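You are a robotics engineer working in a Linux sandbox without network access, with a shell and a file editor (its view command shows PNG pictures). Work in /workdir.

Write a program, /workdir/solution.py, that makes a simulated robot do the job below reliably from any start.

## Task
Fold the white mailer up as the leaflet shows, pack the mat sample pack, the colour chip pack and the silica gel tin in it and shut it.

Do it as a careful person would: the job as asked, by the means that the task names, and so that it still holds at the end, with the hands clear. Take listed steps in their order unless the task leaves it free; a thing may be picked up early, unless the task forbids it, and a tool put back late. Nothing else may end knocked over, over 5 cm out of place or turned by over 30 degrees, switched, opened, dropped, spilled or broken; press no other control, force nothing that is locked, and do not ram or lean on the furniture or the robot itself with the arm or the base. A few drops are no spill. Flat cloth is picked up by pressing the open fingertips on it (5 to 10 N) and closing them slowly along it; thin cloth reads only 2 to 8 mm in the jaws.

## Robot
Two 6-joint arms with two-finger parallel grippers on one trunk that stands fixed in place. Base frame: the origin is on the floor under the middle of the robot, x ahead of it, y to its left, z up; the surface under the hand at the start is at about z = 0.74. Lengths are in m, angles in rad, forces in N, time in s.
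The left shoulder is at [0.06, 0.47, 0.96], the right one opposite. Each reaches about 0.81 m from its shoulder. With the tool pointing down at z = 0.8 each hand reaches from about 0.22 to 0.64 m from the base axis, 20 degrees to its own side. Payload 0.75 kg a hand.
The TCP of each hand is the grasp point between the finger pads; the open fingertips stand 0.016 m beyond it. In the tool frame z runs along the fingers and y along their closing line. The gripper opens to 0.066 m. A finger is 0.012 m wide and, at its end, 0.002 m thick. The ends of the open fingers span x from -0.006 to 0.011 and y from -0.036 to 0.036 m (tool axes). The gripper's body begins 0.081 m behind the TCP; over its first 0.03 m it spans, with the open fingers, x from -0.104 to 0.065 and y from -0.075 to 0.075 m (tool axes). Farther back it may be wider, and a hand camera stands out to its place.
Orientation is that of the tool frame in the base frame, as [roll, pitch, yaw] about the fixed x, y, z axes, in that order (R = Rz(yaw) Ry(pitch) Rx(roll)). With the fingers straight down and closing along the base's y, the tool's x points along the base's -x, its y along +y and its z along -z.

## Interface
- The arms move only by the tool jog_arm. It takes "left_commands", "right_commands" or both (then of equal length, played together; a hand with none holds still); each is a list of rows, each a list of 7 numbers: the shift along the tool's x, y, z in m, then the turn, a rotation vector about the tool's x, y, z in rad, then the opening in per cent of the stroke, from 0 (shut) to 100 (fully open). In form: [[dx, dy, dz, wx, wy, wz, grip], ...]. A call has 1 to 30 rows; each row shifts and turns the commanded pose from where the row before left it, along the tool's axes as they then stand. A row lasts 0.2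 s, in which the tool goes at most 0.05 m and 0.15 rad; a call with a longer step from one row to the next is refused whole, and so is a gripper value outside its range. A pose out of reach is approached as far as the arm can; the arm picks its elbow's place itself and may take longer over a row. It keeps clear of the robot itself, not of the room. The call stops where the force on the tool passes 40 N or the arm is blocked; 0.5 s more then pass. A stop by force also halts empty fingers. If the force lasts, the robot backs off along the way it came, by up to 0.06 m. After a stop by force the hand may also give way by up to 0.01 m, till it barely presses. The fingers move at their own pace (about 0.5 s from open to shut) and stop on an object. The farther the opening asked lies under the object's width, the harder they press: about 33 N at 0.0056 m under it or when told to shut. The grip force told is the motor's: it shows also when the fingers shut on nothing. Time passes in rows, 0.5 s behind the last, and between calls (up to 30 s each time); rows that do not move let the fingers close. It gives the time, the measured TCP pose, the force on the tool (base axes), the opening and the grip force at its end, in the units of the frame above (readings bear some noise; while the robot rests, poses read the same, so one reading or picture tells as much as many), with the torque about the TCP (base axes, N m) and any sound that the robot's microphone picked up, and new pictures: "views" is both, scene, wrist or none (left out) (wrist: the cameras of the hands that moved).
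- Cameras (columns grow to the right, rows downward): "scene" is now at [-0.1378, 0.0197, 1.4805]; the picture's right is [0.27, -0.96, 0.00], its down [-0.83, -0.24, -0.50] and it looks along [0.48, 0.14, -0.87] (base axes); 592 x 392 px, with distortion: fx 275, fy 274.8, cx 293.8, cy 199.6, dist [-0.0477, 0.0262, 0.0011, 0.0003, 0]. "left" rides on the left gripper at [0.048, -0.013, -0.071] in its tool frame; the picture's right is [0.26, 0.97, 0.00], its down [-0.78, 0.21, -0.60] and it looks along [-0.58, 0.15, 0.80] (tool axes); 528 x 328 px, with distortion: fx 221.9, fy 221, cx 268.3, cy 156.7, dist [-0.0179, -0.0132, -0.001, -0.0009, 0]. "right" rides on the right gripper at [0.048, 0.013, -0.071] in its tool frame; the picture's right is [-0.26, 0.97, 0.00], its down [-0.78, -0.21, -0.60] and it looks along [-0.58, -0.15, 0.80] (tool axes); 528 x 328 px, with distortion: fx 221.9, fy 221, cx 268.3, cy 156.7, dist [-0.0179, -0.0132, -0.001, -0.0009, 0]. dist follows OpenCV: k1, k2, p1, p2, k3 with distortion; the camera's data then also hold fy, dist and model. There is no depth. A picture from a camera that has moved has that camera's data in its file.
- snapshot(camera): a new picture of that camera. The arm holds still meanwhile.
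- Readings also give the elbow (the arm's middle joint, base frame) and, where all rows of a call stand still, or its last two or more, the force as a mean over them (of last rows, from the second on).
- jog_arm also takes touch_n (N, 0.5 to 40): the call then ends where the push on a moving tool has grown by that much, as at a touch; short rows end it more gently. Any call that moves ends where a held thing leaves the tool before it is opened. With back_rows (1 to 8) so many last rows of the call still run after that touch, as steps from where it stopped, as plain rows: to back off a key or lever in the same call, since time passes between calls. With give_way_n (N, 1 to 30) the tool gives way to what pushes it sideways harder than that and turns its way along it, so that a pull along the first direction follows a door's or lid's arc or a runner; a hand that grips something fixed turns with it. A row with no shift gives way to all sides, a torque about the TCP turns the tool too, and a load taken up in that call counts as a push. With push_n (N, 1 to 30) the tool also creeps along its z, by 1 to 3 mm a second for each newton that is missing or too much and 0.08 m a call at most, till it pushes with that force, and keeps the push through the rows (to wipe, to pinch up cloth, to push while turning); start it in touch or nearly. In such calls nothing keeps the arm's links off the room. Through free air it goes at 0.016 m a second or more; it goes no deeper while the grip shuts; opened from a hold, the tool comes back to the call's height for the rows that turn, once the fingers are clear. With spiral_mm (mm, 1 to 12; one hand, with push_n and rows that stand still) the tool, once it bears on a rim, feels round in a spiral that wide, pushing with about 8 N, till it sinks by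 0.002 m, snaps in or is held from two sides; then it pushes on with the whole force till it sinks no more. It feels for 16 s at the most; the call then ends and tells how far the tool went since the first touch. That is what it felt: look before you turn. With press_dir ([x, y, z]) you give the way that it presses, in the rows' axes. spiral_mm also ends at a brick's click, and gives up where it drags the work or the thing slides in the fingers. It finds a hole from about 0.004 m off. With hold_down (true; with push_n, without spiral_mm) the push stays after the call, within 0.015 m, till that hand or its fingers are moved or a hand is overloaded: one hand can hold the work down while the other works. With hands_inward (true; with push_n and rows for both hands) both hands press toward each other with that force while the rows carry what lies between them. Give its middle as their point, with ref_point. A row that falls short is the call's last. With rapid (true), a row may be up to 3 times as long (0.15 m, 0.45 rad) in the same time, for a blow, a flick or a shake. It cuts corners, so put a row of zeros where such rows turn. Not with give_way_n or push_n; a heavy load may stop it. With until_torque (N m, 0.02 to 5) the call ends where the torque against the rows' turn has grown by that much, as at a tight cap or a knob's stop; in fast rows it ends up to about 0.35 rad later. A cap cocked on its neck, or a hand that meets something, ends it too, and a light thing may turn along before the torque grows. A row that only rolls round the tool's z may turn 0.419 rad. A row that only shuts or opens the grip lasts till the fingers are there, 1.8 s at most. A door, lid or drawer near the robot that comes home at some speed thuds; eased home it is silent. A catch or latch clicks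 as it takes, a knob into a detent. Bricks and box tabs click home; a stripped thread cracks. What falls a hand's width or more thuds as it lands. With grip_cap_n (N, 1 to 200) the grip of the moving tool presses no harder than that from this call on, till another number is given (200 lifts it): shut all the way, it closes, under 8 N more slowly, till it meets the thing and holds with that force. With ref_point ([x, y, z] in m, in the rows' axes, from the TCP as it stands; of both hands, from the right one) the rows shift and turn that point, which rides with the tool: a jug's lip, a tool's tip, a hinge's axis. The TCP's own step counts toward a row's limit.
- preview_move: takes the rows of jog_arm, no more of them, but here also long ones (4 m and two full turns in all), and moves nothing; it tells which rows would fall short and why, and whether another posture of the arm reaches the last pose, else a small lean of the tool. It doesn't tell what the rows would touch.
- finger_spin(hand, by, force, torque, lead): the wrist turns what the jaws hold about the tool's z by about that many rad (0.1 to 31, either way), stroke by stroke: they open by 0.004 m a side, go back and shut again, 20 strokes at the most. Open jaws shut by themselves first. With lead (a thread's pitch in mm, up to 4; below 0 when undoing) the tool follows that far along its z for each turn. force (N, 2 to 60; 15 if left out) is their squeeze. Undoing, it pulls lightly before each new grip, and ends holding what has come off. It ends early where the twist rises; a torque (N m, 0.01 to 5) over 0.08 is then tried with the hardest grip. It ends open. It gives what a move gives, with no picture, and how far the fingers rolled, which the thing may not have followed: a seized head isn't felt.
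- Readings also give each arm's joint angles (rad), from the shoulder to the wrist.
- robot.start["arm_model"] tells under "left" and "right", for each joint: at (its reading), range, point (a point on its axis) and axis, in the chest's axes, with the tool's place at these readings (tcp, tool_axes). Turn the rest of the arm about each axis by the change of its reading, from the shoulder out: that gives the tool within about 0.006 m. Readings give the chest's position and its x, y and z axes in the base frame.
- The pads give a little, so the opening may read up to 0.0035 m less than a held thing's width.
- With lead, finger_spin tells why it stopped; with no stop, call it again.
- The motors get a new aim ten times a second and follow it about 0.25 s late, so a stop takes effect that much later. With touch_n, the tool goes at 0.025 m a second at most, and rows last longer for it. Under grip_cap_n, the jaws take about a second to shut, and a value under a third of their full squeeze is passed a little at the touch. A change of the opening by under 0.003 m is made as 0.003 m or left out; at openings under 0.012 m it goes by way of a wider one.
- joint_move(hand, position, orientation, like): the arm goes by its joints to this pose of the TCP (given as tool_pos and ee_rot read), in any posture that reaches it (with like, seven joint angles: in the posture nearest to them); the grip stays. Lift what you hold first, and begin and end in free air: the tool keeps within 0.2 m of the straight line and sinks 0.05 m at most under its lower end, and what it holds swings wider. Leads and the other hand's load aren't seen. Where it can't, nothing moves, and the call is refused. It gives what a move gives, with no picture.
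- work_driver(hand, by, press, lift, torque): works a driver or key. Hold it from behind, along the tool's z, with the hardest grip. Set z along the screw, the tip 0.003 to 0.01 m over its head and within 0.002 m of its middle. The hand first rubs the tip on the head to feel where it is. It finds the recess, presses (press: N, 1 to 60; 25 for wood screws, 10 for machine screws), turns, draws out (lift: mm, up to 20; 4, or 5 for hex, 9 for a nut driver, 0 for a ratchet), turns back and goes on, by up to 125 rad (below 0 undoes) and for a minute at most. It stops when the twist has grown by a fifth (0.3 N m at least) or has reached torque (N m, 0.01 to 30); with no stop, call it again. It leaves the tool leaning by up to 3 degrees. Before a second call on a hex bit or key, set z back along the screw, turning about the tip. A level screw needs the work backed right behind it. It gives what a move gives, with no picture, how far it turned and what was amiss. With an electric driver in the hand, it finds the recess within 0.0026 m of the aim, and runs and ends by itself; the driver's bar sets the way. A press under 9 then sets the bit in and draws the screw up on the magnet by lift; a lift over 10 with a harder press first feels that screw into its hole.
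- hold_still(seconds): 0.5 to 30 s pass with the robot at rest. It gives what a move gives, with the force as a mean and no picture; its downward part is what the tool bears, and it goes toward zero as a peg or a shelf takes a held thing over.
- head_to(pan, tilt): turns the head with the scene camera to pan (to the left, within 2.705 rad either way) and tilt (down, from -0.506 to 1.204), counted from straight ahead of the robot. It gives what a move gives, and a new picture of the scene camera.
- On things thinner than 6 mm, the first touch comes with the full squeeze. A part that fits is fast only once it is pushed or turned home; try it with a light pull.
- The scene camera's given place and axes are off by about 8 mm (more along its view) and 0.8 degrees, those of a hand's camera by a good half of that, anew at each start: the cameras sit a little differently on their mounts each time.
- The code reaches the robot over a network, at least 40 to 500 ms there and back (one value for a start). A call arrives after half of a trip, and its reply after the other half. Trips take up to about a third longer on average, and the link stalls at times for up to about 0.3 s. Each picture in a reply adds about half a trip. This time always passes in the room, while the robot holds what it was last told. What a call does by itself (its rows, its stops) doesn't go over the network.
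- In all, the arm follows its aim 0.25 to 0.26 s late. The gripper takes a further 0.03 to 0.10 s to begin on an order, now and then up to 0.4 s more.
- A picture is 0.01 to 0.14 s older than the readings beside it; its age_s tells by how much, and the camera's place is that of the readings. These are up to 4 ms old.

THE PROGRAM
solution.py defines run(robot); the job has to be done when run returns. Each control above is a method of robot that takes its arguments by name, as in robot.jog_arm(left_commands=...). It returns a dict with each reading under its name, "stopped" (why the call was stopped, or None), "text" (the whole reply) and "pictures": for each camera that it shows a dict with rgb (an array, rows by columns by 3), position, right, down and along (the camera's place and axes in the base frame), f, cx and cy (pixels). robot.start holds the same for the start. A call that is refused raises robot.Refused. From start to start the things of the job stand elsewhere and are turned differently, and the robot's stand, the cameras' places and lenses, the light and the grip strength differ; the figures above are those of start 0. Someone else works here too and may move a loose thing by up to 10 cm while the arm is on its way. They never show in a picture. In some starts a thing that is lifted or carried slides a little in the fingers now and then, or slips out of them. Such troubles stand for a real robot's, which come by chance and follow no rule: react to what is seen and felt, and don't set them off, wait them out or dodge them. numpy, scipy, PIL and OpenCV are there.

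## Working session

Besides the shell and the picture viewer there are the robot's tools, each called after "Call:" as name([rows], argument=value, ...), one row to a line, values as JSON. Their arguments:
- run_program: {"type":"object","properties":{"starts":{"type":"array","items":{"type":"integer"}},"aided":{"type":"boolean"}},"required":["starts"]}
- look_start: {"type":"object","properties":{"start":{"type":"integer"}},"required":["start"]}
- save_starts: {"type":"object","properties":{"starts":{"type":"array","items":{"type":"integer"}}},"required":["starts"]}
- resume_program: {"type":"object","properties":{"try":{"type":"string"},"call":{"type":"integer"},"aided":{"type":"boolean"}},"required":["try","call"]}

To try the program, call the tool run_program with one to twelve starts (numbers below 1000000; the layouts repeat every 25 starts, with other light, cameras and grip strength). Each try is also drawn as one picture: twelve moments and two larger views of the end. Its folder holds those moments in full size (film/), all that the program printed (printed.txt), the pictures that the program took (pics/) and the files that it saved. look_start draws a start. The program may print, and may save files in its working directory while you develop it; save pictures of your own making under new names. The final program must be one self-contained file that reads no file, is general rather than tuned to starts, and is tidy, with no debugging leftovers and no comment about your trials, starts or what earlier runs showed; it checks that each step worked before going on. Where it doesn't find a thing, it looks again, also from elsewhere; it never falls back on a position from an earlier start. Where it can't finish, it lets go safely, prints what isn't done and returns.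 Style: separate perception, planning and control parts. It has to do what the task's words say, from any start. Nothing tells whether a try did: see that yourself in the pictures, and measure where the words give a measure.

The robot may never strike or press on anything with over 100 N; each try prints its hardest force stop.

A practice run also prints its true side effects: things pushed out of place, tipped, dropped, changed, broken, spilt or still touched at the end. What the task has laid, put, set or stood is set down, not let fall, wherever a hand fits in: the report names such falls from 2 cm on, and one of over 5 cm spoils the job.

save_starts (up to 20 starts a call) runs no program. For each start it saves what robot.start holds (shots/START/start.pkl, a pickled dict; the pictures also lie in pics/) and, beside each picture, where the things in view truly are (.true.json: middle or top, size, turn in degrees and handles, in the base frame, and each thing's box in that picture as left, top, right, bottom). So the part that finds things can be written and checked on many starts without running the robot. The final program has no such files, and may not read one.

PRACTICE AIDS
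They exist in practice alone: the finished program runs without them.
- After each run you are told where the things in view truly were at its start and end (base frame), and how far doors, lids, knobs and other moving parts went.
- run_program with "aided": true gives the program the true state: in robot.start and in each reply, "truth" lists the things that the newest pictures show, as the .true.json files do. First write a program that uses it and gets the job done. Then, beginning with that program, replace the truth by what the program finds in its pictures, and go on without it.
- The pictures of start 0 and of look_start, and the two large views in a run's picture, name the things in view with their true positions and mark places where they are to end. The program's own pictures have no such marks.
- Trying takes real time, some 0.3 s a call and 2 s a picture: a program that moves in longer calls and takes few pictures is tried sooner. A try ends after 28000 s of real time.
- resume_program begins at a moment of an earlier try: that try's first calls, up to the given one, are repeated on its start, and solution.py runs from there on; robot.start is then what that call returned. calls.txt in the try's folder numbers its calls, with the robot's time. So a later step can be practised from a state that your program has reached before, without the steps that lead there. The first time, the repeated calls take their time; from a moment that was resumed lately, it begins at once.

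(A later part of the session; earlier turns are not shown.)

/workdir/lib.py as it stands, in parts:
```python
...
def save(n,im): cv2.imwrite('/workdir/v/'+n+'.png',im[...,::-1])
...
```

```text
truly, at the end (base frame, m): white mailer right wall top middle [0.436, -0.101, 0.803], turned to 88.8 degrees (shut 90.0, open 0.0); white mailer left wall top middle [0.431, 0.089, 0.802], turned to 91.0 degrees (shut 90.0, open 0.0); white mailer right outer wall middle [0.436, -0.104, 0.772], turned to 89.5 degrees (shut 90.0, open 0.0); white mailer left front ear middle [0.401, 0.088, 0.771], turned to 89.4 degrees (shut 90.0, open 0.0); white mailer right inner wall middle [0.436, -0.097, 0.773], turned to 90.5 degrees (shut 90.0, open 0.0); white mailer left outer wall middle [0.431, 0.093, 0.772], turned to 89.5 degrees (shut 90.0, open 0.0); white mailer left inner wall middle [0.431, 0.085, 0.772], turned to 88.3 degrees (shut 90.0, open 0.0); white mailer left lid wing middle [0.432, 0.082, 0.778], turned to 88.9 degrees (shut 90.0, open 0.0)
truly, parts that move: white mailer back wall turns from 90 (shut) to 0 (open) degrees: -0 at the start, -0.4 to 148.2 on the way, 91.2 at the end; white mailer right outer wall turns from 90 (shut) to 0 (open) degrees: -0 at the start, -0.2 to 90.4 on the way, 89.5 at the end; white mailer right back ear turns from 90 (shut) to 0 (open) degrees: 0 at the start, -28.1 to 139.8 on the way, 89.5 at the end; white mailer left inner wall turns from 90 (shut) to 0 (open) degrees: 0 at the start, 0 to 110.7 on the way, 88.3 at the end; white mailer front wall turns from 90 (shut) to 0 (open) degrees: -0 at the start, -0 to 145.2 on the way, 89.2 at the end; white mailer right wall top turns from 90 (shut) to 0 (open) degrees: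 0 at the start, -0.7 to 98.3 on the way, 88.8 at the end; white mailer left wall top turns from 90 (shut) to 0 (open) degrees: 0 at the start, 0 to 97.5 on the way, 91 at the end; white mailer right front ear turns from 90 (shut) to 0 (open) degrees: -0 at the start, -24.5 to 134.2 on the way, 89.4 at the end
Could not start the right inner wall: the mailer is not where it was.
Could not start the right inner wall: the mailer is not where it was.
Could not start the right inner wall: the mailer is not where it was.
Could not start the right inner wall: the mailer is not where it was.

start 210: the program ran to its end; ended at 2337 s after 1208 calls; force stops 0; side effects: none; picture: runs/136_start210/film.png
truly, at the start (base frame, m): white mailer middle [0.311, -0.034, 0.741], turned -94.0 degrees; mat sample pack middle [0.466, -0.268, 0.748], turned -172.0 degrees; white mailer inside top [0.315, -0.034, 0.743], turned -94.0 degrees; colour chip pack middle [0.396, 0.365, 0.748], turned 145.0 degrees; silica gel tin middle [0.528, 0.152, 0.748], turned -104.0 degrees; white mailer right outer wall middle [0.301, -0.162, 0.741], turned to -0.0 degrees (shut 90.0, open 0.0); white mailer right back ear middle [0.383, -0.158, 0.741], turned to 0.0 degrees (shut 90.0, open 0.0); white mailer right wall top middle [0.298, -0.196, 0.741], turned to 0.0 degrees (shut 90.0, open 0.0); white mailer back wall middle [0.394, -0.04, 0.741], turned to -0.0 degrees (shut 90.0, open 0.0); white mailer right front ear middle [0.22, -0.145, 0.741], turned to -0.0 degrees (shut 90.0, open 0.0); white mailer right inner wall middle [0.295, -0.229, 0.741], turned to 0.0 degrees (shut 90.0, open 0.0); white mailer front wall middle [0.228, -0.027, 0.741], turned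 to -0.0 degrees (shut 90.0, open 0.0); white mailer right lid wing middle [0.466, -0.155, 0.741], turned to 0.0 degrees (shut 90.0, open 0.0); white mailer left inner wall middle [0.326, 0.162, 0.741], turned to 0.0 degrees (shut 90.0, open 0.0); white mailer left wall top middle [0.323, 0.129, 0.741], turned to 0.0 degrees (shut 90.0, open 0.0); white mailer lid middle [0.475, -0.046, 0.741], turned to -0.0 degrees (shut 90.0, open 0.0)
truly, at the end (base frame, m): white mailer right wall top middle [0.423, -0.107, 0.803], turned to 86.5 degrees (shut 90.0, open 0.0); white mailer right outer wall middle [0.423, -0.11, 0.772], turned to 89.6 degrees (shut 90.0, open 0.0); white mailer right inner wall middle [0.423, -0.103, 0.773], turned to 92.9 degrees (shut 90.0, open 0.0); white mailer left wall top middle [0.422, 0.084, 0.803], turned to 83.7 degrees (shut 90.0, open 0.0); white mailer left front ear middle [0.392, 0.084, 0.771], turned to 89.5 degrees (shut 90.0, open 0.0); white mailer left outer wall middle [0.422, 0.087, 0.772], turned to 89.6 degrees (shut 90.0, open 0.0); white mailer left inner wall middle [0.422, 0.08, 0.773], turned to 95.6 degrees (shut 90.0, open 0.0); white mailer left lid wing middle [0.423, 0.076, 0.778], turned to 89.0 degrees (shut 90.0, open 0.0)
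truly, parts that move: white mailer right outer wall turns from 90 (shut) to 0 (open) degrees: -0 at the start, -0.1 to 90.4 on the way, 89.6 at the end; white mailer right back ear turns from 90 (shut) to 0 (open) degrees: 0 at the start, -27.8 to 139.9 on the way, 89.5 at the end; white mailer right wall top turns from 90 (shut) to 0 (open) degrees: 0 at the start, -0.5 to 98.4 on the way, 86.5 at the end; white mailer back wall turns from 90 (shut) to 0 (open) degrees: -0 at the start, -0.4 to 148.1 on the way, 91.1 at the end; white mailer right front ear turns from 90 (shut) to 0 (open) degrees: -0 at the start, -21 to 134.4 on the way, 89.4 at the end; white mailer right inner wall turns from 90 (shut) to 0 (open) degrees: 0 at the start, 0 to 110.4 on the way, 92.9 at the end; white mailer front wall turns from 90 (shut) to 0 (open) degrees: -0 at the start, -0 to 143.9 on the way, 89.3 at the end; white mailer right lid wing turns from 90 (shut) to 0 (open) degrees: 0 at the start, 0 to 95.9 on the way, 88.9 at the end
Could not set aside the silica gel tin: the silica gel tin is not where it was.
Could not bend the lid back: the right hand does not reach all the way.

start 211: the program ran to its end; ended at 2380 s after 1262 calls; force stops 2, the hardest at 40 N; side effects: none; picture: runs/136_start211/film.png
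truly, at the start (base frame, m): white mailer middle [0.343, 0.028, 0.741], turned -139.0 degrees; mat sample pack middle [0.356, -0.311, 0.748], turned 77.0 degrees; white mailer inside top [0.345, 0.025, 0.743], turned -139.0 degrees; colour chip pack middle [0.338, 0.248, 0.748], turned 172.0 degrees; silica gel tin middle [0.543, 0.305, 0.748], turned -175.0 degrees; white mailer right back ear middle [0.306, -0.111, 0.741], turned to 0.0 degrees (shut 90.0, open 0.0); white mailer back wall middle [0.397, -0.035, 0.741], turned to -0.0 degrees (shut 90.0, open 0.0); white mailer right outer wall middle [0.245, -0.056, 0.741], turned to -0.0 degrees (shut 90.0, open 0.0); white mailer right lid wing middle [0.367, -0.168, 0.741], turned to 0.0 degrees (shut 90.0, open 0.0); white mailer lid middle [0.45, -0.097, 0.741], turned to -0.0 degrees (shut 90.0, open 0.0); white mailer right wall top middle [0.219, -0.078, 0.741], turned to 0.0 degrees (shut 90.0, open 0.0); white mailer right inner wall middle [0.194, -0.1, 0.741], turned to 0.0 degrees (shut 90.0, open 0.0); white mailer right front ear middle [0.2, 0.013, 0.741], turned to -0.0 degrees (shut 90.0, open 0.0); white mailer front wall middle [0.289, 0.091, 0.741], turned to 0.0 degrees (shut 90.0, open 0.0); white mailer left back ear middle [0.485, 0.043, 0.741], turned to 0.0 degrees (shut 90.0, open 0.0); white mailer tuck flap middle [0.501, -0.156, 0.741], turned to -0.0 degrees (shut 90.0, open 0.0)
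truly, at the end (base frame, m): white mailer left wall top middle [0.414, 0.091, 0.802], turned to 90.9 degrees (shut 90.0, open 0.0); white mailer right wall top middle [0.428, -0.099, 0.802], turned to 93.3 degrees (shut 90.0, open 0.0); white mailer left outer wall middle [0.414, 0.094, 0.772], turned to 89.5 degrees (shut 90.0, open 0.0); white mailer right outer wall middle [0.428, -0.102, 0.772], turned to 89.6 degrees (shut 90.0, open 0.0); white mailer left inner wall middle [0.415, 0.087, 0.772], turned to 88.4 degrees (shut 90.0, open 0.0); white mailer left lid wing middle [0.416, 0.083, 0.778], turned to 89.0 degrees (shut 90.0, open 0.0); white mailer right inner wall middle [0.428, -0.095, 0.772], turned to 86.1 degrees (shut 90.0, open 0.0)
truly, parts that move: white mailer right back ear turns from 90 (shut) to 0 (open) degrees: 0 at the start, -25.2 to 141.2 on the way, 89.5 at the end; white mailer back wall turns from 90 (shut) to 0 (open) degrees: -0 at the start, -0.4 to 146.8 on the way, 91.1 at the end; white mailer right outer wall turns from 90 (shut) to 0 (open) degrees: -0 at the start, -0.2 to 90.4 on the way, 89.6 at the end; white mailer right lid wing turns from 90 (shut) to 0 (open) degrees: 0 at the start, 0 to 96.3 on the way, 89 at the end; white mailer lid turns from 90 (shut) to 0 (open) degrees: -0 at the start, -62.4 to 91.5 on the way, 91.5 at the end; white mailer right wall top turns from 90 (shut) to 0 (open) degrees: 0 at the start, -0.1 to 98.4 on the way, 93.3 at the end; white mailer right inner wall turns from 90 (shut) to 0 (open) degrees: 0 at the start, 0 to 109.5 on the way, 86.1 at the end; white mailer right front ear turns from 90 (shut) to 0 (open) degrees: -0 at the start, -21.8 to 142.7 on the way, 89.5 at the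 end
Could not set aside the colour chip pack: the colour chip pack is not where it was.
Could not raise the front wall: a move ended early: stopped in row 1 (left hand): the force on the tool passed its limit at 40 N (the readings are from after the stop); the commanded pose is now the measured one.
Could not raise the front wall: a move ended early: stopped in row 1 (left hand): the force on the tool passed its limit at 40 N (the readings are from after the stop); the commanded pose is now the measured one.

start 214: the program ran to its end; ended at 1998 s after 1121 calls; force stops 0; side effects: none; picture: runs/136_start214/film.png
truly, at the start (base frame, m): white mailer middle [0.374, 0.02, 0.741], turned -101.0 degrees; mat sample pack middle [0.541, -0.278, 0.748], turned -102.0 degrees; white mailer inside top [0.378, 0.019, 0.743], turned -101.0 degrees; colour chip pack middle [0.347, 0.344, 0.748], turned 88.0 degrees; silica gel tin middle [0.512, 0.252, 0.748], turned 140.0 degrees; white mailer right outer wall middle [0.349, -0.106, 0.741], turned to -0.0 degrees (shut 90.0, open 0.0); white mailer right wall top middle [0.343, -0.14, 0.741], turned to 0.0 degrees (shut 90.0, open 0.0); white mailer right front ear middle [0.272, -0.08, 0.741], turned to -0.0 degrees (shut 90.0, open 0.0); white mailer right inner wall middle [0.337, -0.172, 0.741], turned to 0.0 degrees (shut 90.0, open 0.0); white mailer right back ear middle [0.432, -0.111, 0.741], turned to 0.0 degrees (shut 90.0, open 0.0); white mailer left wall top middle [0.405, 0.18, 0.741], turned to 0.0 degrees (shut 90.0, open 0.0); white mailer left inner wall middle [0.412, 0.213, 0.741], turned to 0.0 degrees (shut 90.0, open 0.0); white mailer left outer wall middle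 [0.399, 0.147, 0.741], turned to -0.0 degrees (shut 90.0, open 0.0); white mailer left front ear middle [0.317, 0.152, 0.741], turned to -0.0 degrees (shut 90.0, open 0.0); white mailer front wall middle [0.293, 0.036, 0.741], turned to -0.0 degrees (shut 90.0, open 0.0); white mailer back wall middle [0.456, 0.004, 0.741], turned to -0.0 degrees (shut 90.0, open 0.0)
truly, at the end (base frame, m): white mailer right wall top middle [0.426, -0.095, 0.802], turned to 92.2 degrees (shut 90.0, open 0.0); white mailer left wall top middle [0.422, 0.095, 0.803], turned to 86.9 degrees (shut 90.0, open 0.0); white mailer left front ear middle [0.392, 0.094, 0.771], turned to 89.4 degrees (shut 90.0, open 0.0); white mailer right outer wall middle [0.427, -0.099, 0.772], turned to 89.6 degrees (shut 90.0, open 0.0); white mailer left outer wall middle [0.422, 0.098, 0.772], turned to 89.6 degrees (shut 90.0, open 0.0); white mailer right inner wall middle [0.426, -0.092, 0.772], turned to 87.2 degrees (shut 90.0, open 0.0); white mailer left inner wall middle [0.422, 0.091, 0.773], turned to 92.4 degrees (shut 90.0, open 0.0); white mailer left lid wing middle [0.423, 0.087, 0.778], turned to 89.0 degrees (shut 90.0, open 0.0)
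truly, parts that move: white mailer right outer wall turns from 90 (shut) to 0 (open) degrees: -0 at the start, -0.1 to 90.4 on the way, 89.6 at the end; white mailer right wall top turns from 90 (shut) to 0 (open) degrees: 0 at the start, -0.6 to 99 on the way, 92.2 at the end; white mailer right front ear turns from 90 (shut) to 0 (open) degrees: -0 at the start, -24 to 135.3 on the way, 89.4 at the end; white mailer right inner wall turns from 90 (shut) to 0 (open) degrees: 0 at the start, 0 to 109.9 on the way, 87.2 at the end; white mailer right back ear turns from 90 (shut) to 0 (open) degrees: 0 at the start, -27.8 to 132.6 on the way, 89.5 at the end; white mailer left wall top turns from 90 (shut) to 0 (open) degrees: 0 at the start, 0 to 93.1 on the way, 86.9 at the end; white mailer left inner wall turns from 90 (shut) to 0 (open) degrees: 0 at the start, 0 to 111.8 on the way, 92.4 at the end; white mailer left outer wall turns from 90 (shut) to 0 (open) degrees: -0 at the start, -0.2 to 91 on the way, 89.6 at the end

start 221: the program ran to its end; ended at 2288 s after 1091 calls; force stops 0; side effects: none; picture: runs/136_start221/film.png
truly, at the start (base frame, m): white mailer middle [0.351, 0.118, 0.741], turned -112.0 degrees; mat sample pack middle [0.533, -0.353, 0.748], turned -102.0 degrees; white mailer inside top [0.355, 0.117, 0.743], turned -112.0 degrees; colour chip pack middle [0.541, 0.266, 0.748], turned -85.0 degrees; silica gel tin middle [0.442, 0.432, 0.748], turned 78.0 degrees; white mailer right inner wall middle [0.278, -0.064, 0.741], turned to 0.0 degrees (shut 90.0, open 0.0); white mailer right wall top middle [0.291, -0.033, 0.741], turned to 0.0 degrees (shut 90.0, open 0.0); white mailer right outer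 wall middle [0.303, -0.002, 0.741], turned to -0.0 degrees (shut 90.0, open 0.0); white mailer left inner wall middle [0.425, 0.3, 0.741], turned to 0.0 degrees (shut 90.0, open 0.0); white mailer left wall top middle [0.412, 0.269, 0.741], turned to 0.0 degrees (shut 90.0, open 0.0); white mailer right front ear middle [0.232, 0.039, 0.741], turned to -0.0 degrees (shut 90.0, open 0.0); white mailer right back ear middle [0.383, -0.022, 0.741], turned to 0.0 degrees (shut 90.0, open 0.0); white mailer left outer wall middle [0.4, 0.238, 0.741], turned to -0.0 degrees (shut 90.0, open 0.0); white mailer left front ear middle [0.32, 0.258, 0.741], turned to -0.0 degrees (shut 90.0, open 0.0); white mailer left back ear middle [0.471, 0.197, 0.741], turned to 0.0 degrees (shut 90.0, open 0.0); white mailer right lid wing middle [0.463, -0.045, 0.741], turned to 0.0 degrees (shut 90.0, open 0.0)
truly, at the end (base frame, m): white mailer right wall top middle [0.418, -0.107, 0.802], turned to 91.2 degrees (shut 90.0, open 0.0); white mailer right outer wall middle [0.418, -0.11, 0.772], turned to 89.5 degrees (shut 90.0, open 0.0); white mailer left wall top middle [0.415, 0.083, 0.803], turned to 87.3 degrees (shut 90.0, open 0.0); white mailer right inner wall middle [0.417, -0.103, 0.772], turned to 88.1 degrees (shut 90.0, open 0.0); white mailer left front ear middle [0.385, 0.083, 0.771], turned to 89.4 degrees (shut 90.0, open 0.0); white mailer left outer wall middle [0.415, 0.087, 0.772], turned to 89.5 degrees (shut 90.0, open 0.0); white mailer left inner wall middle [0.415, 0.08, 0.773], turned to 92.0 degrees (shut 90.0, open 0.0); white mailer left lid wing middle [0.416, 0.076, 0.778], turned to 89.0 degrees (shut 90.0, open 0.0)
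truly, parts that move: white mailer right inner wall turns from 90 (shut) to 0 (open) degrees: 0 at the start, 0 to 106.3 on the way, 88.1 at the end; white mailer right wall top turns from 90 (shut) to 0 (open) degrees: 0 at the start, 0 to 98.5 on the way, 91.2 at the end; white mailer right outer wall turns from 90 (shut) to 0 (open) degrees: -0 at the start, -0.2 to 90.4 on the way, 89.5 at the end; white mailer left inner wall turns from 90 (shut) to 0 (open) degrees: 0 at the start, 0 to 110.1 on the way, 92 at the end; white mailer left wall top turns from 90 (shut) to 0 (open) degrees: 0 at the start, -0.6 to 95.7 on the way, 87.3 at the end; white mailer right front ear turns from 90 (shut) to 0 (open) degrees: -0 at the start, -23.1 to 142.4 on the way, 89.4 at the end; white mailer right back ear turns from 90 (shut) to 0 (open) degrees: 0 at the start, -33 to 140.5 on the way, 89.5 at the end; white mailer left outer wall turns from 90 (shut) to 0 (open) degrees: -0 at the start, -0.2 to 90.6 on the way, 89.5 at the end

start 223: the program ran to its end; ended at 2119 s after 1155 calls; force stops 0; side effects: none; picture: runs/136_start223/film.png
truly, at the start (base frame, m): white mailer middle [0.273, -0.023, 0.741], turned -92.0 degrees; mat sample pack middle [0.539, -0.395, 0.748], turned 86.0 degrees; white mailer inside top [0.277, -0.023, 0.743], turned -92.0 degrees; colour chip pack middle [0.265, 0.313, 0.748], turned 101.0 degrees; silica gel tin middle [0.515, 0.195, 0.748], turned -83.0 degrees; white mailer left outer wall middle [0.278, 0.106, 0.741], turned to -0.0 degrees (shut 90.0, open 0.0); white mailer left wall top middle [0.279, 0.14, 0.741], turned to 0.0 degrees (shut 90.0, open 0.0); white mailer left front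 ear middle [0.196, 0.098, 0.741], turned to -0.0 degrees (shut 90.0, open 0.0); white mailer left inner wall middle [0.28, 0.173, 0.741], turned to 0.0 degrees (shut 90.0, open 0.0); white mailer left back ear middle [0.359, 0.092, 0.741], turned to 0.0 degrees (shut 90.0, open 0.0); white mailer right outer wall middle [0.268, -0.152, 0.741], turned to -0.0 degrees (shut 90.0, open 0.0); white mailer right wall top middle [0.267, -0.186, 0.741], turned to 0.0 degrees (shut 90.0, open 0.0); white mailer right front ear middle [0.187, -0.138, 0.741], turned to -0.0 degrees (shut 90.0, open 0.0); white mailer right back ear middle [0.35, -0.144, 0.741], turned to 0.0 degrees (shut 90.0, open 0.0); white mailer front wall middle [0.19, -0.02, 0.741], turned to -0.0 degrees (shut 90.0, open 0.0); white mailer back wall middle [0.356, -0.026, 0.741], turned to -0.0 degrees (shut 90.0, open 0.0)
truly, at the end (base frame, m): white mailer right wall top middle [0.421, -0.098, 0.802], turned to 93.1 degrees (shut 90.0, open 0.0); white mailer left wall top middle [0.41, 0.092, 0.803], turned to 90.3 degrees (shut 90.0, open 0.0); white mailer right outer wall middle [0.421, -0.101, 0.772], turned to 89.6 degrees (shut 90.0, open 0.0); white mailer left outer wall middle [0.41, 0.095, 0.772], turned to 89.5 degrees (shut 90.0, open 0.0); white mailer right inner wall middle [0.421, -0.094, 0.772], turned to 86.3 degrees (shut 90.0, open 0.0); white mailer left inner wall middle [0.41, 0.088, 0.773], turned to 89.1 degrees (shut 90.0, open 0.0); white mailer left lid wing middle [0.411, 0.084, 0.778], turned to 88.9 degrees (shut 90.0, open 0.0)
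truly, parts that move: white mailer left outer wall turns from 90 (shut) to 0 (open) degrees: -0 at the start, -0.2 to 90.4 on the way, 89.5 at the end; white mailer left wall top turns from 90 (shut) to 0 (open) degrees: 0 at the start, 0 to 98 on the way, 90.3 at the end; white mailer left front ear turns from 90 (shut) to 0 (open) degrees: -0 at the start, -27.9 to 132.5 on the way, 89.4 at the end; white mailer left inner wall turns from 90 (shut) to 0 (open) degrees: 0 at the start, 0 to 111.6 on the way, 89.1 at the end; white mailer left back ear turns from 90 (shut) to 0 (open) degrees: 0 at the start, -27.8 to 134.9 on the way, 89.5 at the end; white mailer right outer wall turns from 90 (shut) to 0 (open) degrees: -0 at the start, -0.2 to 90.4 on the way, 89.6 at the end; white mailer right wall top turns from 90 (shut) to 0 (open) degrees: 0 at the start, 0 to 98.6 on the way, 93.1 at the end; white mailer right front ear turns from 90 (shut) to 0 (open) degrees: -0 at the start, -27.9 to 137.3 on the way, 89.5 at the end
```

```bash
cd /workdir && sh s2.sh 12
```

```text
## 136_start200 set aside mat 34,49
 MOVED 39 mat sa [ 509. -293. 748. -3. 0.] -> [ 492. -304. 748. -2. 0.]
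 MOVED 40 mat sa [ 492. -304. 748. -2. 0.] -> [ 458. -326. 748. -1. 0.]
 40 the mat sample pack is not where it was set_aside:1964 pick_up:1908 look_at_pack:1845 [358,15,-119,t0] 
final [417,5,-90,t0] B=91 F=89 lid=91 tuck=88 w+=89 w-=89 tops 92 91 [ 7  5 11  0] [ 4  6 27  0] [ 1  6 43  0]
## 136_start202 set aside tin 33,54,75,96,117,138; find tin 50,71,92,113,134,155
 44 the silica gel tin is not in the jaws set_aside:1964 pick_up:1913 check_grip:1921 [324,-120,-132,t0] 
 65 the silica gel tin is not in the jaws set_aside:1964 pick_up:1913 check_grip:1921 [324,-120,-132,t0] 
 86 the silica gel tin is not in the jaws set_aside:1964 pick_up:1913 check_grip:1921 [324,-120,-132,t0] 
 107 the silica gel tin is not in the jaws set_aside:1964 pick_up:1913 check_grip:1921 [324,-120,-132,t0] 
 128 the silica gel tin is not in the jaws set_aside:1964 pick_up:1913 check_grip:1921 [324,-120,-132,t0] 
 149 the silica gel tin is not in the jaws set_aside:1964 pick_up:1913 check_grip:1921 [324,-120,-132,t0] 
stop before set aside the silica gel tin 159
## 136_start204 start R 120,147,174; raise back 349,388,431
 355 the right hand does not reach all the way raise_back:2195 reach:2142 travel:1660 [420,7,-83,t0] B=40 F=86 FE+=-10 FE-=-10 i+=16 i-=16 w+=5
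final [411,-5,-91,t0] B=91 F=89 lid=92 tuck=88 w+=89 w-=89 tops 93 90 [-1 -3 11  0] [ 0 -1 27  0] [-5 -2 43  0]
## 136_start205 raise front 253,288,327; raise back 360,400,443
 366 the right hand does not reach all the way raise_back:2195 reach:2142 travel:1660 [427,2,-84,t0] B=38 F=88 FE+=-13 FE-=-13 i+=15 i-=15 w+=7
final [419,-3,-88,t0] B=91 F=89 lid=91 tuck=88 w+=89 w-=89 tops 92 91 [ 6  1 11  0] [ 5  2 27  0] [ 2  1 43  0]
## 136_start206 
final [407,-4,-89,t0] B=91 F=89 lid=91 tuck=88 w+=89 w-=89 tops 93 90 [ 2 -7 11  0] [ 4 -3 27  0] [ 0 -4 43  0]
## 136_start208 slide 52,159,208,256,1043; start R 119,180
final [413,-2,-91,t0] B=91 F=89 lid=91 tuck=88 w+=89 w-=89 tops 91 89 [ 0 -1 11  0] [ 2 -2 27  0] [ 3  0 43  0]
## 136_start209 slide 66,218,278,456; start R 133,160,298,314,440,477,493; raise front 330,366,406
 302 the mailer is not where it was pinch_up:2110 sight:1819 [422,2,-90,t0] B=37 F=14 i+=10 i-=16 w+=7
 318 the mailer is not where it was pinch_up:2110 sight:1819 [422,2,-90,t0] B=37 F=14 i+=10 i-=16 w+=7
 444 the mailer is not where it was pinch_up:2110 sight:1819 [431,6,-83,t0] B=38 F=87 FE+=-11 FE-=-11 i+=10 i-=16 w+=7
 481 the mailer is not where it was pinch_up:2110 sight:1819 [423,3,-89,t0] B=38 F=86 FE+=-11 FE-=-11 i+=10 i-=16 w+=6
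final [433,-6,-88,t0] B=91 F=89 lid=91 tuck=88 w+=89 w-=89 tops 89 91 [ 4  5 11  0] [ 5  8 27  0] [ 3  5 43  0]
## 136_start210 set aside tin 35,50,65; find tin 47,60; slide 82,237,298,829; start R 149,177; bend lid back 810,848
 MOVED 40 silica [ 528. 152. 748. -104. 0.] -> [ 549. 137. 748. -103. 0.]
 MOVED 41 silica [ 549. 137. 748. -103. 0.] -> [ 578. 116. 748. -104. 0.]
 41 the silica gel tin is not where it was set_aside:1964 pick_up:1908 look_at_pack:1845 [311,-34,-94,t0] 
 817 the right hand does not reach all the way swing_lid:2299 travel:1660 [422,-1,-86,t0] B=88 BE+=83 F=88 FE+=80 i+=16 w+=6
final [422,-11,-90,t0] B=91 F=89 lid=92 tuck=88 w+=89 w-=89 tops 86 84 [-1 -1 11  0] [-1  2 27  0] [-3  1 43  0]
## 136_start211 set aside chips 50,65; slide 82,94,219,279,412,470; raise front 299,334,374,432
 MOVED 55 colour [338. 248. 748. 172. 0.] -> [422. 275. 748. 172. 0.]
 56 the colour chip pack is not where it was set_aside:1964 pick_up:1908 look_at_pack:1845 [343,28,-139,t0] 
 397  in row 1 (left hand): 40 N _front:2183 overbend:2150 creep:2667 creep:1045 persist:1059 [428,-4,-83,t0] B=40 F=144 FE+=-19 FE-=-19 i+=16 i-=16 w+=7
 455  in row 1 (left hand): 40 N _front:2183 overbend:2150 creep:2667 creep:1045 persist:1059 [425,-3,-85,t0] B=40 F=144 FE+=-22 FE-=-22 i+=15 i-=16 w+=7
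final [421,-4,-86,t0] B=91 F=89 lid=92 tuck=88 w+=89 w-=89 tops 93 91 [ 2  0 11  0] [ 3 -2 27  0] [ 1  0 43  0]
## 136_start214 
final [424,0,-89,t0] B=91 F=89 lid=92 tuck=88 w+=89 w-=89 tops 92 87 [-1  0 11  0] [-1 -1 27  0] [-3  0 43  0]
## 136_start221 
final [416,-12,-89,t0] B=91 F=89 lid=91 tuck=88 w+=89 w-=89 tops 91 87 [-1 -1 11  0] [ 2  1 27  0] [ 3  2 43  0]
## 136_start223 raise front 231,267,325
final [415,-3,-87,t0] B=91 F=89 lid=91 tuck=88 w+=89 w-=89 tops 93 90 [ 2 -3 11  0] [ 0 -2 27  0] [-6  0 43  0]
```

```bash
cd /workdir && cut -c1-250 runs/136_start202/log.txt | head -16; sed -n 200,346p src/e_job.py; sed -n 398,482p src/d_planning.py; ls runs/136_start202/pics | head -40 | tr '\n' ' '
```

```text
0 calibrate arms 29s: foot [664.7 646.  619.3] ['m', 'c', 's'] [6] [324,-120,-132,t0]  | d(-8,4,1)  pk9,4
18 set aside colour chip pack 10s: true[347 371 748   0   0] d(-6,-5,-0) pk5,3
   TROUBLE 44 the silica gel tin is not in the jaws set_aside:1964 pick_up:1913 check_grip:1921 l e[1 2 2] F[0 -1 1] o0.0 g26.1 r e[1 -1 0] F[0 1 0] o66.0 g0.0 [324,-120,-132,t0] 
33 set aside silica gel tin 9s: true[511 147 748 -39   0] pk7,2
48 find mailer again 2s:  [324,-120,-132,t0]  | d(-7,4,1)  pk4,1
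50 find silica gel tin 3s: true[511 147 748 -39   0] d(-7,2,1) pk4,1
   TROUBLE 65 the silica gel tin is not in the jaws set_aside:1964 pick_up:1913 check_grip:1921 l e[1 1 5] F[0 -2 0] o0.0 g12.3 r e[1 -1 0] F[0 0 -1] o66.0 g0.1 [324,-120,-132,t0] 
54 set aside silica gel tin 8s: true[511 147 748 -39   0] pk6,1
69 find mailer again 2s:  [324,-120,-132,t0]  | d(-7,5,1)  pk3,1
71 find silica gel tin 3s: true[511 147 748 -39   0] d(-7,2,1) pk4,1
   TROUBLE 86 the silica gel tin is not in the jaws set_aside:1964 pick_up:1913 check_grip:1921 l e[1 0 2] F[0 -2 1] o0.0 g8.8 r e[1 -1 0] F[0 1 1] o66.0 g0.0 [324,-120,-132,t0] 
75 set aside silica gel tin 8s: true[511 147 748 -39   0] pk7,1
90 find mailer again 3s:  [324,-120,-132,t0]  | d(-7,4,1)  pk3,1
92 find silica gel tin 3s: true[511 147 748 -39   0] d(-7,2,1) pk5,1
   TROUBLE 107 the silica gel tin is not in the jaws set_aside:1964 pick_up:1913 check_grip:1921 l e[1 0 3] F[0 -5 1] o0.0 g9.4 r e[1 -1 0] F[0 0 0] o66.0 g0.0 [324,-120,-132,t0] 
96 set aside silica gel tin 9s: true[511 147 748 -39   0] pk6,1
        return self.look_from(hand, target, -azimuth - SIDE[hand] * bearing(hand, target), elevation, 0, distance)

    def pack_views(self, name):
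        """Views in which a pack may show: from the head first, then from the hands."""
        yield self.look_over()
        for hand in sorted(SIDE, key=lambda hand: (hand == 'right') != (name == MAT)):
            for x, y in ((0.32, 0.35), (0.32, 0.1), (0.52, 0.3)):
                yield self.look_down(hand, np.array([x, y * SIDE[hand], TABLE]), 0.3)
            self.park(hand)

    def look_at_pack(self, hand, name):
        """Correct a pack's pose by a look from close by. One just measured is trusted if glare hides it now."""
        view, pack = self.hands.look(hand), self.packs.pop(name)
        seen = fit_pack(view, pack) or measure_pack(view, pack, self.box)
        if seen and np.linalg.norm(seen.origin - pack.origin) < 0.03:
            self.packs[name] = seen
        elif not seen and pack is self.just_measured:
            self.packs[name] = pack
        else:
            raise Trouble(f'the {name} is not where it was')

    def seek_pack(self, name):
        """Find a pack on the table and take a close look at it, from another side if need be."""
        for view in self.pack_views(name):
            rough = view and find_pack(view, name, self.box)
            for outlook in ((105, 100), (60, 80), (10, 85)) if rough else ():
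                hand = nearer_hand(rough)
                self.park(OTHER[hand])
                close = self.look_down(hand, np.maximum(rough.origin, [0.3, -1, 0]), 0.24, *outlook)
                pack = close and measure_pack(close, rough, self.box)
                if pack:
                    self.packs[name] = self.just_measured = pack
                    return
        raise Trouble(f'the {name} is not to be seen')

    @property
    def stack_top(self):
        """The height at which the next pack will lie in the box."""
        return TABLE + (CARD + sum(PACK_SIZES[name][2] for name in self.packed)) * MM

    def look_into_box(self, hand, name):
        """The pose of a pack in the box, on top of those before it, or None."""
        self.park(OTHER[hand])
        view = self.look_down(hand, self.box.at([10 * SIDE[hand], 0, 30]), 0.21, 84, 98)
        return view and find_in_box(view, self.box, name, self.stack_top, self.packed.values())

    def check_packed(self, hand, name):
        pack = self.look_into_box(hand, name)
        if pack is None:
            raise Trouble(f'the {name} is not to be seen in the box')
        self.packed[name], self.loading = pack, None


def nearer_hand(pack):
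    return 'left' if pack.y > 0 else 'right'


# ======================================================================================
# The steps
# ======================================================================================

# ------------------------------------------------------------------------ moving the packs

def surroundings(work, hand, pack):
    others = [other.cloud(0.01) for other in work.packs.values() if other.name != pack.name]
    standing = work.obstacles(hand)
    return Travel(hand, STROKE, np.vstack([standing[standing[:, 2] > TABLE + 6 * MM], *others]))


def pick_up(work, hand, name, target, steepest):
    """Take a pack and lift it just clear. Gives the goal at which it would lie on its target."""
    arm, hands = work.arms[hand], work.hands
    for height in (0.085, 0.035, 0.025):
        pack = work.packs[name]
        plan = plan_carry(surroundings(work, hand, pack), pack, target, steepest)
        if plan is None:
            raise Trouble(f'the {name} cannot be gripped where it lies')
        grip = gripping(pack, plan[1], plan[0])
        if height > 0.05 or np.linalg.norm(turn_of(arm.goal.axes.T @ grip.axes)) > 0.5:
            work.travel(hand, grip.but(UP * 0.085), grip)
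        hands.go(hand, grip.but(UP * height), pace=0.012, grip_cap_n=200)
        if height > 0.03:
            work.look_at_pack(hand, name)
    hands.settle(hand)
    hands.go(hand, grip, pace=0.007, touch_n=14)
    hands.go(hand, grip.but(opening=0), grip_cap_n=28)
    del work.packs[name]
    check_grip(arm, pack)
    outward = np.array([max(Travel.DECK[0] + 0.015 - pack.cloud()[:, 0].min(), 0), 0, 0])
    hands.go(hand, grip.but(UP * 0.022, opening=0), grip.but(UP * 0.022 + outward, opening=0), pace=0.012)
    return gripping(target, plan[2], plan[0]).but(opening=0)


def check_grip(arm, pack):
    if abs(arm.opening - pack.size[1] + 1 * MM) > 3.5 * MM:
        raise Trouble(f'the {pack.name} is not in the jaws')


def carry(work, hand, pack, over):
    """Take a pack to a goal, low over the table if the wrist can follow that way and nothing stands in it."""
    start, around = work.arms[hand].goal, Travel(hand, pack.size[1], work.obstacles(hand), pack.size[0] / 2)
    way = [between(start, over, share) for share in spaced(0, 1, 0.1)]
    if min(choose_bend(hand, [start, over])) < 0 or min(around.clearance(g.tip, g.axes, 0) for g in way) < 3 * MM:
        work.hands.go(hand, start.but(UP * 0.03))
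        work.travel(hand, over.but(UP * 0.03), over, load=pack.size[0] / 2)
    work.hands.go(hand, over, pace=0.02)
    check_grip(work.arms[hand], pack)


def drag(work, name):
    """Press on a pack that lies too far out or too far in, and slide it into easy reach."""
    pack = work.packs[name]
    hand = nearer_hand(pack)
    things = np.vstack([work.box.cloud()] + [other.cloud(0.01) for other in work.packs.values() if other is not pack])
    plan = plan_drag(surroundings(work, hand, pack), pack, drag_way(hand, pack, things))
    if plan is None:
        raise Trouble(f'the {name} is out of reach')
    path, way = plan
    work.approach(hand, [path[0].but(UP * 0.04), path[0], path[0]], path[-1], path[-1].but(way))
    work.look_at_pack(hand, name)
    shift = work.packs.pop(name).origin - pack.origin
    work.hands.go(hand, *[goal.but(shift) for goal in path], pace=0.008)
    work.bear_down(12.0, hand)
    work.hands.go(hand, work.arms[hand].goal.but(way), pace=0.01)
    work.release(hand)


def set_aside(work, name, area):
    """Carry a pack, low over the table, to a place beside the work."""
    pack = work.packs[name]
    hand, others = nearer_hand(pack), [other for other in work.packs.values() if other is not pack]
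    work.park(OTHER[hand])
    places = [place for place in parking_places(pack, hand, others, area)
              if bare(work.overview, place.cloud(0.01), work.box, pack)]
    around = surroundings(work, hand, pack)
    target = next((place for place in places[:4] if plan_carry(around, pack, place, 40)), None)
    if target is None:
        return drag(work, name)
    lay = pick_up(work, hand, name, target, 40)
    carry(work, hand, pack, lay.but(UP * 0.022))
    work.hands.go(hand, lay, pace=0.008)
    check_grip(work.arms[hand], pack)
    work.hands.go(hand, lay.but(opening=STROKE), grip_cap_n=200)
    work.hands.go(hand, lay.but(UP * 0.085, opening=STROKE), pace=0.015)
    work.packs[name] = measure_pack(work.hands.look(hand), target, work.box) or target



# ----------------------------------------------------------------------- carrying a pack

def gripping(pack, half_turns, lean):
    """A goal with the open fingertips beside a pack's long sides, leaning along its length."""
    axes = pointing(np.degrees(pack.yaw) + 180 * half_turns, 90 - lean)
    return Goal(pack.origin + UP * (6 + 5 * np.sin(np.radians(abs(lean)))) * MM, axes, STROKE)


def grip_room(travel, goal):
    """The room that a grip leaves to the arm's limits; below zero if it cannot be taken."""
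    bend, room = choose_bend(travel.hand, [goal.but(UP * 0.08), goal])
    if bend < 0 or min(travel.clearance(goal.tip + UP * height, goal.axes, 0) for height in (0, 0.04)) < 2 * MM:
        return -1.0
    return min(room, 0.35)


def plan_carry(travel, pack, target, steepest):
    """The lean and the half turns of grips on a pack and at its target: the most upright that leave room."""
    best, free = (0.02, None), open_air(travel.hand)
    for lean in range(-steepest, steepest + 1, 10):
        rooms = [max((grip_room(around, gripping(place, half_turns, lean)), half_turns) for half_turns in (0, 1))
                 for around, place in ((travel, pack), (free, target))]
        merit = min(rooms[0][0], rooms[1][0]) * (1 - abs(lean) / 100)
        if merit > best[0]:
            best = (merit, (lean, rooms[0][1], rooms[1][1]))
    return best[1]


def drag_way(hand, pack, things):
    """A shift that takes a pack toward easy reach and keeps it off some points."""
    ways = [np.array([0.4, y * SIDE[hand], TABLE]) - pack.origin for y in (0.36, 0.44, 0.28, 0.52, 0.2)]
    ways = [way * min(1.0, 0.08 / np.linalg.norm(way)) for way in ways]
    return max(ways, key=lambda way: min(0.02, pack.gap(things - way / 2), pack.gap(things - way)))


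def plan_drag(travel, pack, way):
    """Goals that set the fingertips on a pack, and as much of a shift as they can make; or None."""
    ahead, best = 0.5 / np.max(np.abs(unit(way) @ pack.axes) / pack.size), (0.02, None)
    for margin, length in ((0.028, 1.0), (0.016, 0.6)):         # pressed near its leading edge, the pack would tip
        spot = pack.origin + UP * pack.size[2] + (min(ahead, 0.038) - margin) * unit(way)
        for azimuth, elevation, roll in product(range(0, 360, 20), (75, 60, 45), (0, 180)):
            path = pressing(spot, pointing(azimuth, elevation, roll))
            room = min(grip_room(travel, path[-1]), choose_bend(travel.hand, [*path, path[-1].but(length * way)])[1])
            best = max(best, (room * elevation / 75, (path, length * way)), key=lambda option: option[0])
        if best[1]:
            break
    return best[1]


def work_area(poses):
    """Points that the packs have to keep clear of: where the blank passes, and where the hands go low."""
    low = np.vstack([box_points((0.27, -0.28), (0.68, 0.28), 0.015), box_points((0.48, -0.32), (0.68, -0.28), 0.015)])
    return np.vstack([np.c_[low, np.full(len(low), TABLE)]] + [pose.cloud() for pose in poses])


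def crowds(pack, other):
    """Whether a pack leaves no room for the other, or for the fingers that will grip it."""
    fingers = other.origin + box_points((-0.015, -0.05, 0), (0.015, 0.05, 0), 0.01) @ other.axes.T
    return pack.gap(np.vstack([other.cloud(0.01), fingers])) < 0.012


def handiest(pack, hand):
    """The pack at the place beside the work where it is best kept."""
    return pack.placed({MAT: 0.43, CHIPS: 0.34, TIN: 0.49}[pack.name], 0.37 * SIDE[hand], 0.0)


def parking_places(pack, hand, others, area):
    """Places for a pack beside the work, the handiest first."""
    places = [pack.placed(x, y * SIDE[hand], 0.0)
              for x, y in product(np.arange(0.31, 0.56, 0.03), (0.335, 0.37, 0.405, 0.44, 0.475))]
    places = [place for place in places if place.gap(area) > 0.02
              and not any(crowds(place, other) or crowds(other, place) for other in others)]
    return sorted(places, key=lambda place: np.linalg.norm(place.origin - handiest(pack, hand).origin))


# ------------------------------------------------------------------ sliding the flat blank

BENCH = Mailer(0.415, 0.0, -np.pi / 2)      # where the mailer is worked on: lid away from the robot
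NEAREST = 0.365                             # no nearer than this can its front flap be pinched
BALANCE = np.array([0.0, 70.0, 0.0])        # the blank is turned about this place


def leaflet_gap(mailer, bounds):
    """How far the mailer can go ahead before it meets the leaflet."""
000_left.json 000_left.png 000_right.json 000_right.png 000_scene.json 000_scene.png 003_scene.json 003_scene.png 005_left.json 005_left.png 008_left.json 008_left.png 010_left.json 010_left.png 014_right.json 014_right.png 017_right.json 017_right.png 019_right.json 019_right.png 022_scene.json 022_scene.png 025_left.json 025_left.png 028_left.json 028_left.png 040_left.json 040_left.png 043_left.json 043_left.png 046_left.json 046_left.png 060_scene.json 060_scene.png 061_scene.json 061_scene.png 064_left.json 064_left.png 068_left.json 068_left.png 
```

```bash
cd /workdir && cut -c1-250 runs/136_start209/log.txt | head -32; sed -n 466,575p src/e_job.py
```

```text
0 calibrate arms 28s: foot [634. 646. 658.] ['m', 'c', 's'] [6] [319,-71,-99,t0]  | d(-4,1,-1)  pk7,4
18 set aside mat sample pack 11s: true[ 437 -371  748 -179    0] d(-5,-2,-0) pk2,5
33 set aside colour chip pack 10s: true[ 343  371  748 -179    0] d(1,0,-1) pk4,3
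49 set aside silica gel tin 10s: true[ 519  374  748 -180    0] d(-2,-2,1) pk6,2
66 slide mailer to its place 17s:  [370,22,-90,t0]  | d(-3,-2,-1)  pk14,15
79 calibrate arms at bench 72s: foot [634. 646. 658.] ['m', 'c', 's'] [6, 10] [370,22,-90,t0]  | d(-4,-2,-1)  pk4,7
105 start left inner wall 29s:  [371,21,-91,t0] i-=16 | d(-4,-2,0)  982/1173 pk24,4
133 start right inner wall 17s:  [371,22,-91,t0] i-=16 | d(-4,-2,-0)  977/1164 pk4,20
160 start right inner wall 27s:  [371,22,-91,t0] i+=10 i-=16 | d(-4,-2,-0)  979/1168 pk3,26
188 start front wall 29s:  [372,22,-91,t0] F=16 i+=10 i-=16 | d(-4,-1,-0)  939/1160 pk3,28
218 slide mailer to its place 17s:  [357,25,-90,t0] F=16 i+=10 i-=16 | d(-4,-1,-0)  963/1155 pk11,12
238 prop back wall 41s:  [357,30,-89,t0] B=42 F=13 i+=10 i-=16 w+=7 | d(-4,-2,-0) w+:0 764/940 pk15,9
278 slide mailer to its place 18s:  [422,2,-90,t0] B=37 F=14 i+=10 i-=16 w+=7 | d(-5,-1,-0) w+:0 715/862 pk17,15
   TROUBLE 302 the mailer is not where it was pinch_up:2110 sight:1819 l e[0 0 0] F[1 2 0] o66.0 gNone r e[2 1 0] F[3 -3 1] o66.0 gNone [422,2,-90,t0] B=37 F=14 i+=10 i-=16 w+=7
298 start right inner wall 5s:  [422,2,-90,t0] B=37 F=14 i+=10 i-=16 w+=7 | d(-5,-1,-0) w+:0 pk3,4
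306 find mailer again 11s:  [422,2,-90,t0] B=37 F=14 i+=10 i-=16 w+=7 | d(-5,-1,-0) w+:0 706/855 pk3,5
   TROUBLE 318 the mailer is not where it was pinch_up:2110 sight:1819 l e[0 0 1] F[1 3 0] o66.0 gNone r e[2 1 0] F[2 -3 1] o66.0 gNone [422,2,-90,t0] B=37 F=14 i+=10 i-=16 w+=7
314 start right inner wall 6s:  [422,2,-90,t0] B=37 F=14 i+=10 i-=16 w+=7 | d(-5,-1,-0) w+:0 pk3,4
322 find mailer again 8s:  [422,2,-90,t0] B=37 F=14 i+=10 i-=16 w+=7 | d(-5,-1,-0) w+:0 689/855 pk4,5
330 raise front wall 27s:  [424,4,-89,t0] B=38 F=47 i+=10 i-=16 w+=7 | d(-5,-3,-0)  577/675 pk16,10
   MOVED 388 white  [422.   2. 741. -90.   0.] -> [430.   4. 742. -85.   0.]
366 raise front wall 35s:  [430,4,-84,t0] B=38 F=84 i+=10 i-=16 w+=7 | d(-3,-2,-1)  693/819 pk16,13
406 raise front wall 34s:  [431,6,-83,t0] B=38 F=87 FE+=-11 FE-=-11 i+=10 i-=16 w+=7 | d(-4,-2,-1)  670/798 pk16,14
   TROUBLE 444 the mailer is not where it was pinch_up:2110 sight:1819 l e[0 0 0] F[1 2 1] o66.0 gNone r e[1 2 0] F[2 -4 0] o66.0 gNone [431,6,-83,t0] B=38 F=87 FE+=-11 FE-=-11 i+=10 i-=16 w+=7
440 start right inner wall 5s:  [431,6,-83,t0] B=38 F=87 FE+=-11 FE-=-11 i+=10 i-=16 w+=7 | d(-4,-2,-1)  pk3,5
448 find mailer again 5s:  [431,6,-83,t0] B=38 F=87 FE+=-11 FE-=-11 i+=10 i-=16 w+=7 | d(-4,-2,-1)  860/1021 pk4,6
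456 slide mailer to its place 21s:  [423,3,-89,t0] B=38 F=86 FE+=-11 FE-=-11 i+=10 i-=16 w+=6 | d(-3,-3,0)  851/1082 pk17,11
   TROUBLE 481 the mailer is not where it was pinch_up:2110 sight:1819 l e[0 1 0] F[1 3 0] o65.7 gNone r e[1 1 0] F[3 -4 1] o66.0 gNone [423,3,-89,t0] B=38 F=86 FE+=-11 FE-=-11 i+=10 i-=16 w+=6
477 start right inner wall 5s:  [423,3,-89,t0] B=38 F=86 FE+=-11 FE-=-11 i+=10 i-=16 w+=6 | d(-3,-3,0)  pk4,4
485 find mailer again 6s:  [423,3,-89,t0] B=38 F=86 FE+=-11 FE-=-11 i+=10 i-=16 w+=6 | d(-3,-3,0)  840/1070 pk4,5
493 start right inner wall 28s:  [426,6,-88,t0] B=38 F=86 FE+=-11 FE-=-11 i+=23 i-=16 w+=6 | d(-4,-2,-1)  838/1076 pk4,26
522 raise back wall 39s:  [425,6,-88,t0] B=78 F=86 FE+=-11 FE-=-11 i+=23 i-=16 w+=7 | d(-3,-2,-1)  804/1034 pk26,9
# ---------------------------------------------------------------------------- the walls

def pinch_up(work, hand, name, place, azimuth, tilt, squeeze):
    """Start a fold: one finger bears on the card, the other grips the flap's edge and tilts it up.

    The jaws are kept from closing so far that the first finger could wedge itself into the crease.
    """
    arm, hands, panel = work.arms[hand], work.hands, PANELS[name]
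    edge = np.max(panel.outline @ panel.outward[:2])
    span, narrow = (edge - panel.outward[:2] @ place) * MM, (edge - panel.outward @ panel.pivot - 0.9) * MM
    work.park(OTHER[hand])
    for look in (True, False):
        foot, upright = work.box.at([*place, CARD]), work.box.tool(azimuth, 90)
        outward = work.box.axes @ panel.outward
        landing = pinching(foot + UP * 2.7 * MM, outward, upright, -5.0, STROKE)
        if look:
            work.travel(hand, landing.but(UP * 0.06), landing, pinching(foot, outward, upright, tilt, span))
            hands.go(hand, landing.but(UP * 0.06))
            work.sight(hand)
    hands.go(hand, landing.but(UP * 0.03), landing.but(UP * 0.005), pace=0.008)
    hands.settle(hand)
    hands.go(hand, landing.but(-UP * 1.5 * MM), pace=0.004)
    work.bear_down(31.0, hand)
    pressed = arm.goal
    for slant in np.arange(-4.4, 1.5, 0.5):
        hands.go(hand, pressed.but(-UP * np.radians(slant + 5) * STROKE / 2,
                                   axes=pinching(foot, outward, upright, slant, STROKE).axes))
        if arm.torque @ np.cross(outward, UP) < -0.35:
            break
    foot = foot + arm.pose[0] - pinching(foot, outward, upright, slant, STROKE).tip
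    push = pressed.push - 2.5 * outward
    shut = pinching(foot, outward, upright, slant, span).but(opening=narrow, push=push)
    hands.go(hand, shut, shut, shut, grip_cap_n=squeeze)
    gripped = arm.opening
    foot = foot + arm.pose[0] - pinching(foot, outward, upright, slant, gripped).tip
    if narrow + 0.5 * MM < gripped < STROKE - 0.6 * MM:
        with suppress(Trouble):
            hands.go(hand, *[pinching(foot, outward, upright, angle, gripped).but(opening=narrow, push=push)
                             for angle in spaced(slant, tilt, 3)], pace=0.008)
            hands.wait(15)
    widening = arm.goal.axes[:, 1] * finger_toward(arm.goal.axes, outward) * (STROKE - arm.opening) / 2
    opened = arm.goal.but(tip=arm.pose[0] + widening, push=-UP * 3, opening=STROKE)
    hands.go(hand, opened, grip_cap_n=200)
    clear = opened.but(-0.012 * opened.axes[:, 2], push=np.zeros(3))
    hands.go(hand, clear, clear.but(UP * 0.06), pace=0.012)
    work.survey(work.box.folded({name: 0.47 * tilt}), work.box)


def reach(work, stroke):
    way_in = stroke.way_in()
    work.travel(stroke.hand, *way_in, *stroke.goals)
    work.hands.go(stroke.hand, *way_in[:-1], pace=0.01)
    work.hands.settle(stroke.hand, 1.5 * MM)
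    work.hands.go(stroke.hand, way_in[-1], pace=0.008)


def overbend(work, stroke, seconds, leave):
    """Bend a crease well past its place and hold it there, so that it springs back to near its place."""
    work.hands.creep(stroke.hand, *stroke.goals)
    work.hands.wait(seconds)
    back = stroke.way_back()
    work.hands.go(stroke.hand, *back, *[back[-1].but(work.box.axes @ shift * MM) for shift in leave], pace=0.015)
    work.box = work.box.folded({stroke.crease: resting(stroke.folds[-1])})


def prop_back(work):
    """Rock the blank by its front flap, slip a finger under the lid, and raise the back wall part way."""
    box = work.box
    work.park('right')
    work.hold('left', (-45, -100), box.tool(0, 62, -90), 8)
    stroke = back_stroke(box, max(9, box.folds['back'] - 4), 86)
    reach(work, stroke)
    work.release('left')
    work.hold('left', (-30, -15), box.tool(30, 70, 90), 20)
    overbend(work, stroke, 10, [(90, 5, 0), (90, 5, 60)])
    work.release('left')
    work.survey(box.folded({'back': 44, 'lid': box.folds['lid'] + 7}), box)


def stood_up(box, wall):
    return box.folded({wall: 89, wall + ' ear+': -18, wall + ' ear-': -18})


def raise_front(work):
    """Scoop the front wall half way up, which may shift the blank; from there, overbend it."""
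    box, scoop = work.box, work.box.folds['front'] < 35
    work.park('right')
    work.hold('left', (-30, 12) if scoop else (-55, 31), box.tool(0, 55, 0), 21)
    stroke = (front_stroke(box, box.folds['front'], 95, 28) if scoop
              else front_stroke(box, min(box.folds['front'] - 5, 70), OVERBENT, 45))
    reach(work, stroke)
    overbend(work, stroke, 3 if scoop else 20, [(0, -5, 60)])
    work.release('left')
    work.survey(work.box if scoop else stood_up(box, 'front'), box)
    work.note_wall('front')


def raise_back(work):
    """Raise the back wall by the lid; once it stands, overbend it."""
    box, low = work.box, work.box.folds['back'] < 62
    work.park('right')
    work.hold('left', (-145, -25), box.tool(15, 52, -45), 31)
    stroke = back_stroke(box, box.folds['back'] - 4, 148) if low else back_press(box, box.folds['back'] - 4)
    reach(work, stroke)
    overbend(work, stroke, 3 if low else 20, [(90, 10, 0), (90, 10, 50)] if low else [(5, 15, 0), (70, 15, 20)])
    work.release('left')
    work.survey(box.folded({'back': 75, 'lid': box.folds['lid'] + 7}) if low else stood_up(box, 'back'), box)
    work.note_wall('back')
```

```bash
cd /workdir && cat mont.py | head -20; grep -n "" runs/136_start202/calls.txt | sed -n 34,50p | cut -c1-200; python - <<'E'
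from PIL import Image
fs=['runs/136_start202/pics/%s.png'%n for n in ('040_left','043_left','046_left','060_scene')]
ims=[Image.open(f).convert('RGB') for f in fs]
W=Image.new('RGB',(1120,720))
for i,im in enumerate(ims): W.paste(im,((i%2)*528,(i//2)*328))
W.save('v/a.png')
E
```

```text
import sys,glob
from PIL import Image, ImageDraw
# mont.py out cols scale files...
out,cols,sc=sys.argv[1],int(sys.argv[2]),float(sys.argv[3])
fs=sys.argv[4:]
ims=[Image.open(f).convert('RGB') for f in fs]
w=int(max(i.width for i in ims)*sc);h=int(max(i.height for i in ims)*sc)
W=Image.new('RGB',(w*cols,h*((len(ims)+cols-1)//cols)))
for j,(f,i) in enumerate(zip(fs,ims)):
    i=i.resize((int(i.width*sc),int(i.height*sc)),Image.LANCZOS)
    ImageDraw.Draw(i).text((3,3),f.split('/')[-1][:-4],fill=(255,255,0))
    W.paste(i,((j%cols)*w,(j//cols)*h))
W.save(out)
34:34 51.7 s joint_move
35:35 52.5 s jog_arm
36:36 52.6 s snapshot
37:37 54.4 s jog_arm
38:38 54.5 s snapshot
39:39 55.5 s jog_arm
40:40 56.4 s jog_arm
41:41 57.2 s jog_arm
42:42 58.0 s jog_arm
43:43 59.6 s jog_arm
44:44 62.0 s jog_arm
45:45 63.0 s jog_arm
46:46 64.1 s jog_arm
47:47 65.5 s jog_arm
48:48 67.3 s jog_arm
49:49 69.3 s joint_move
50:50 70.4 s head_to
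```

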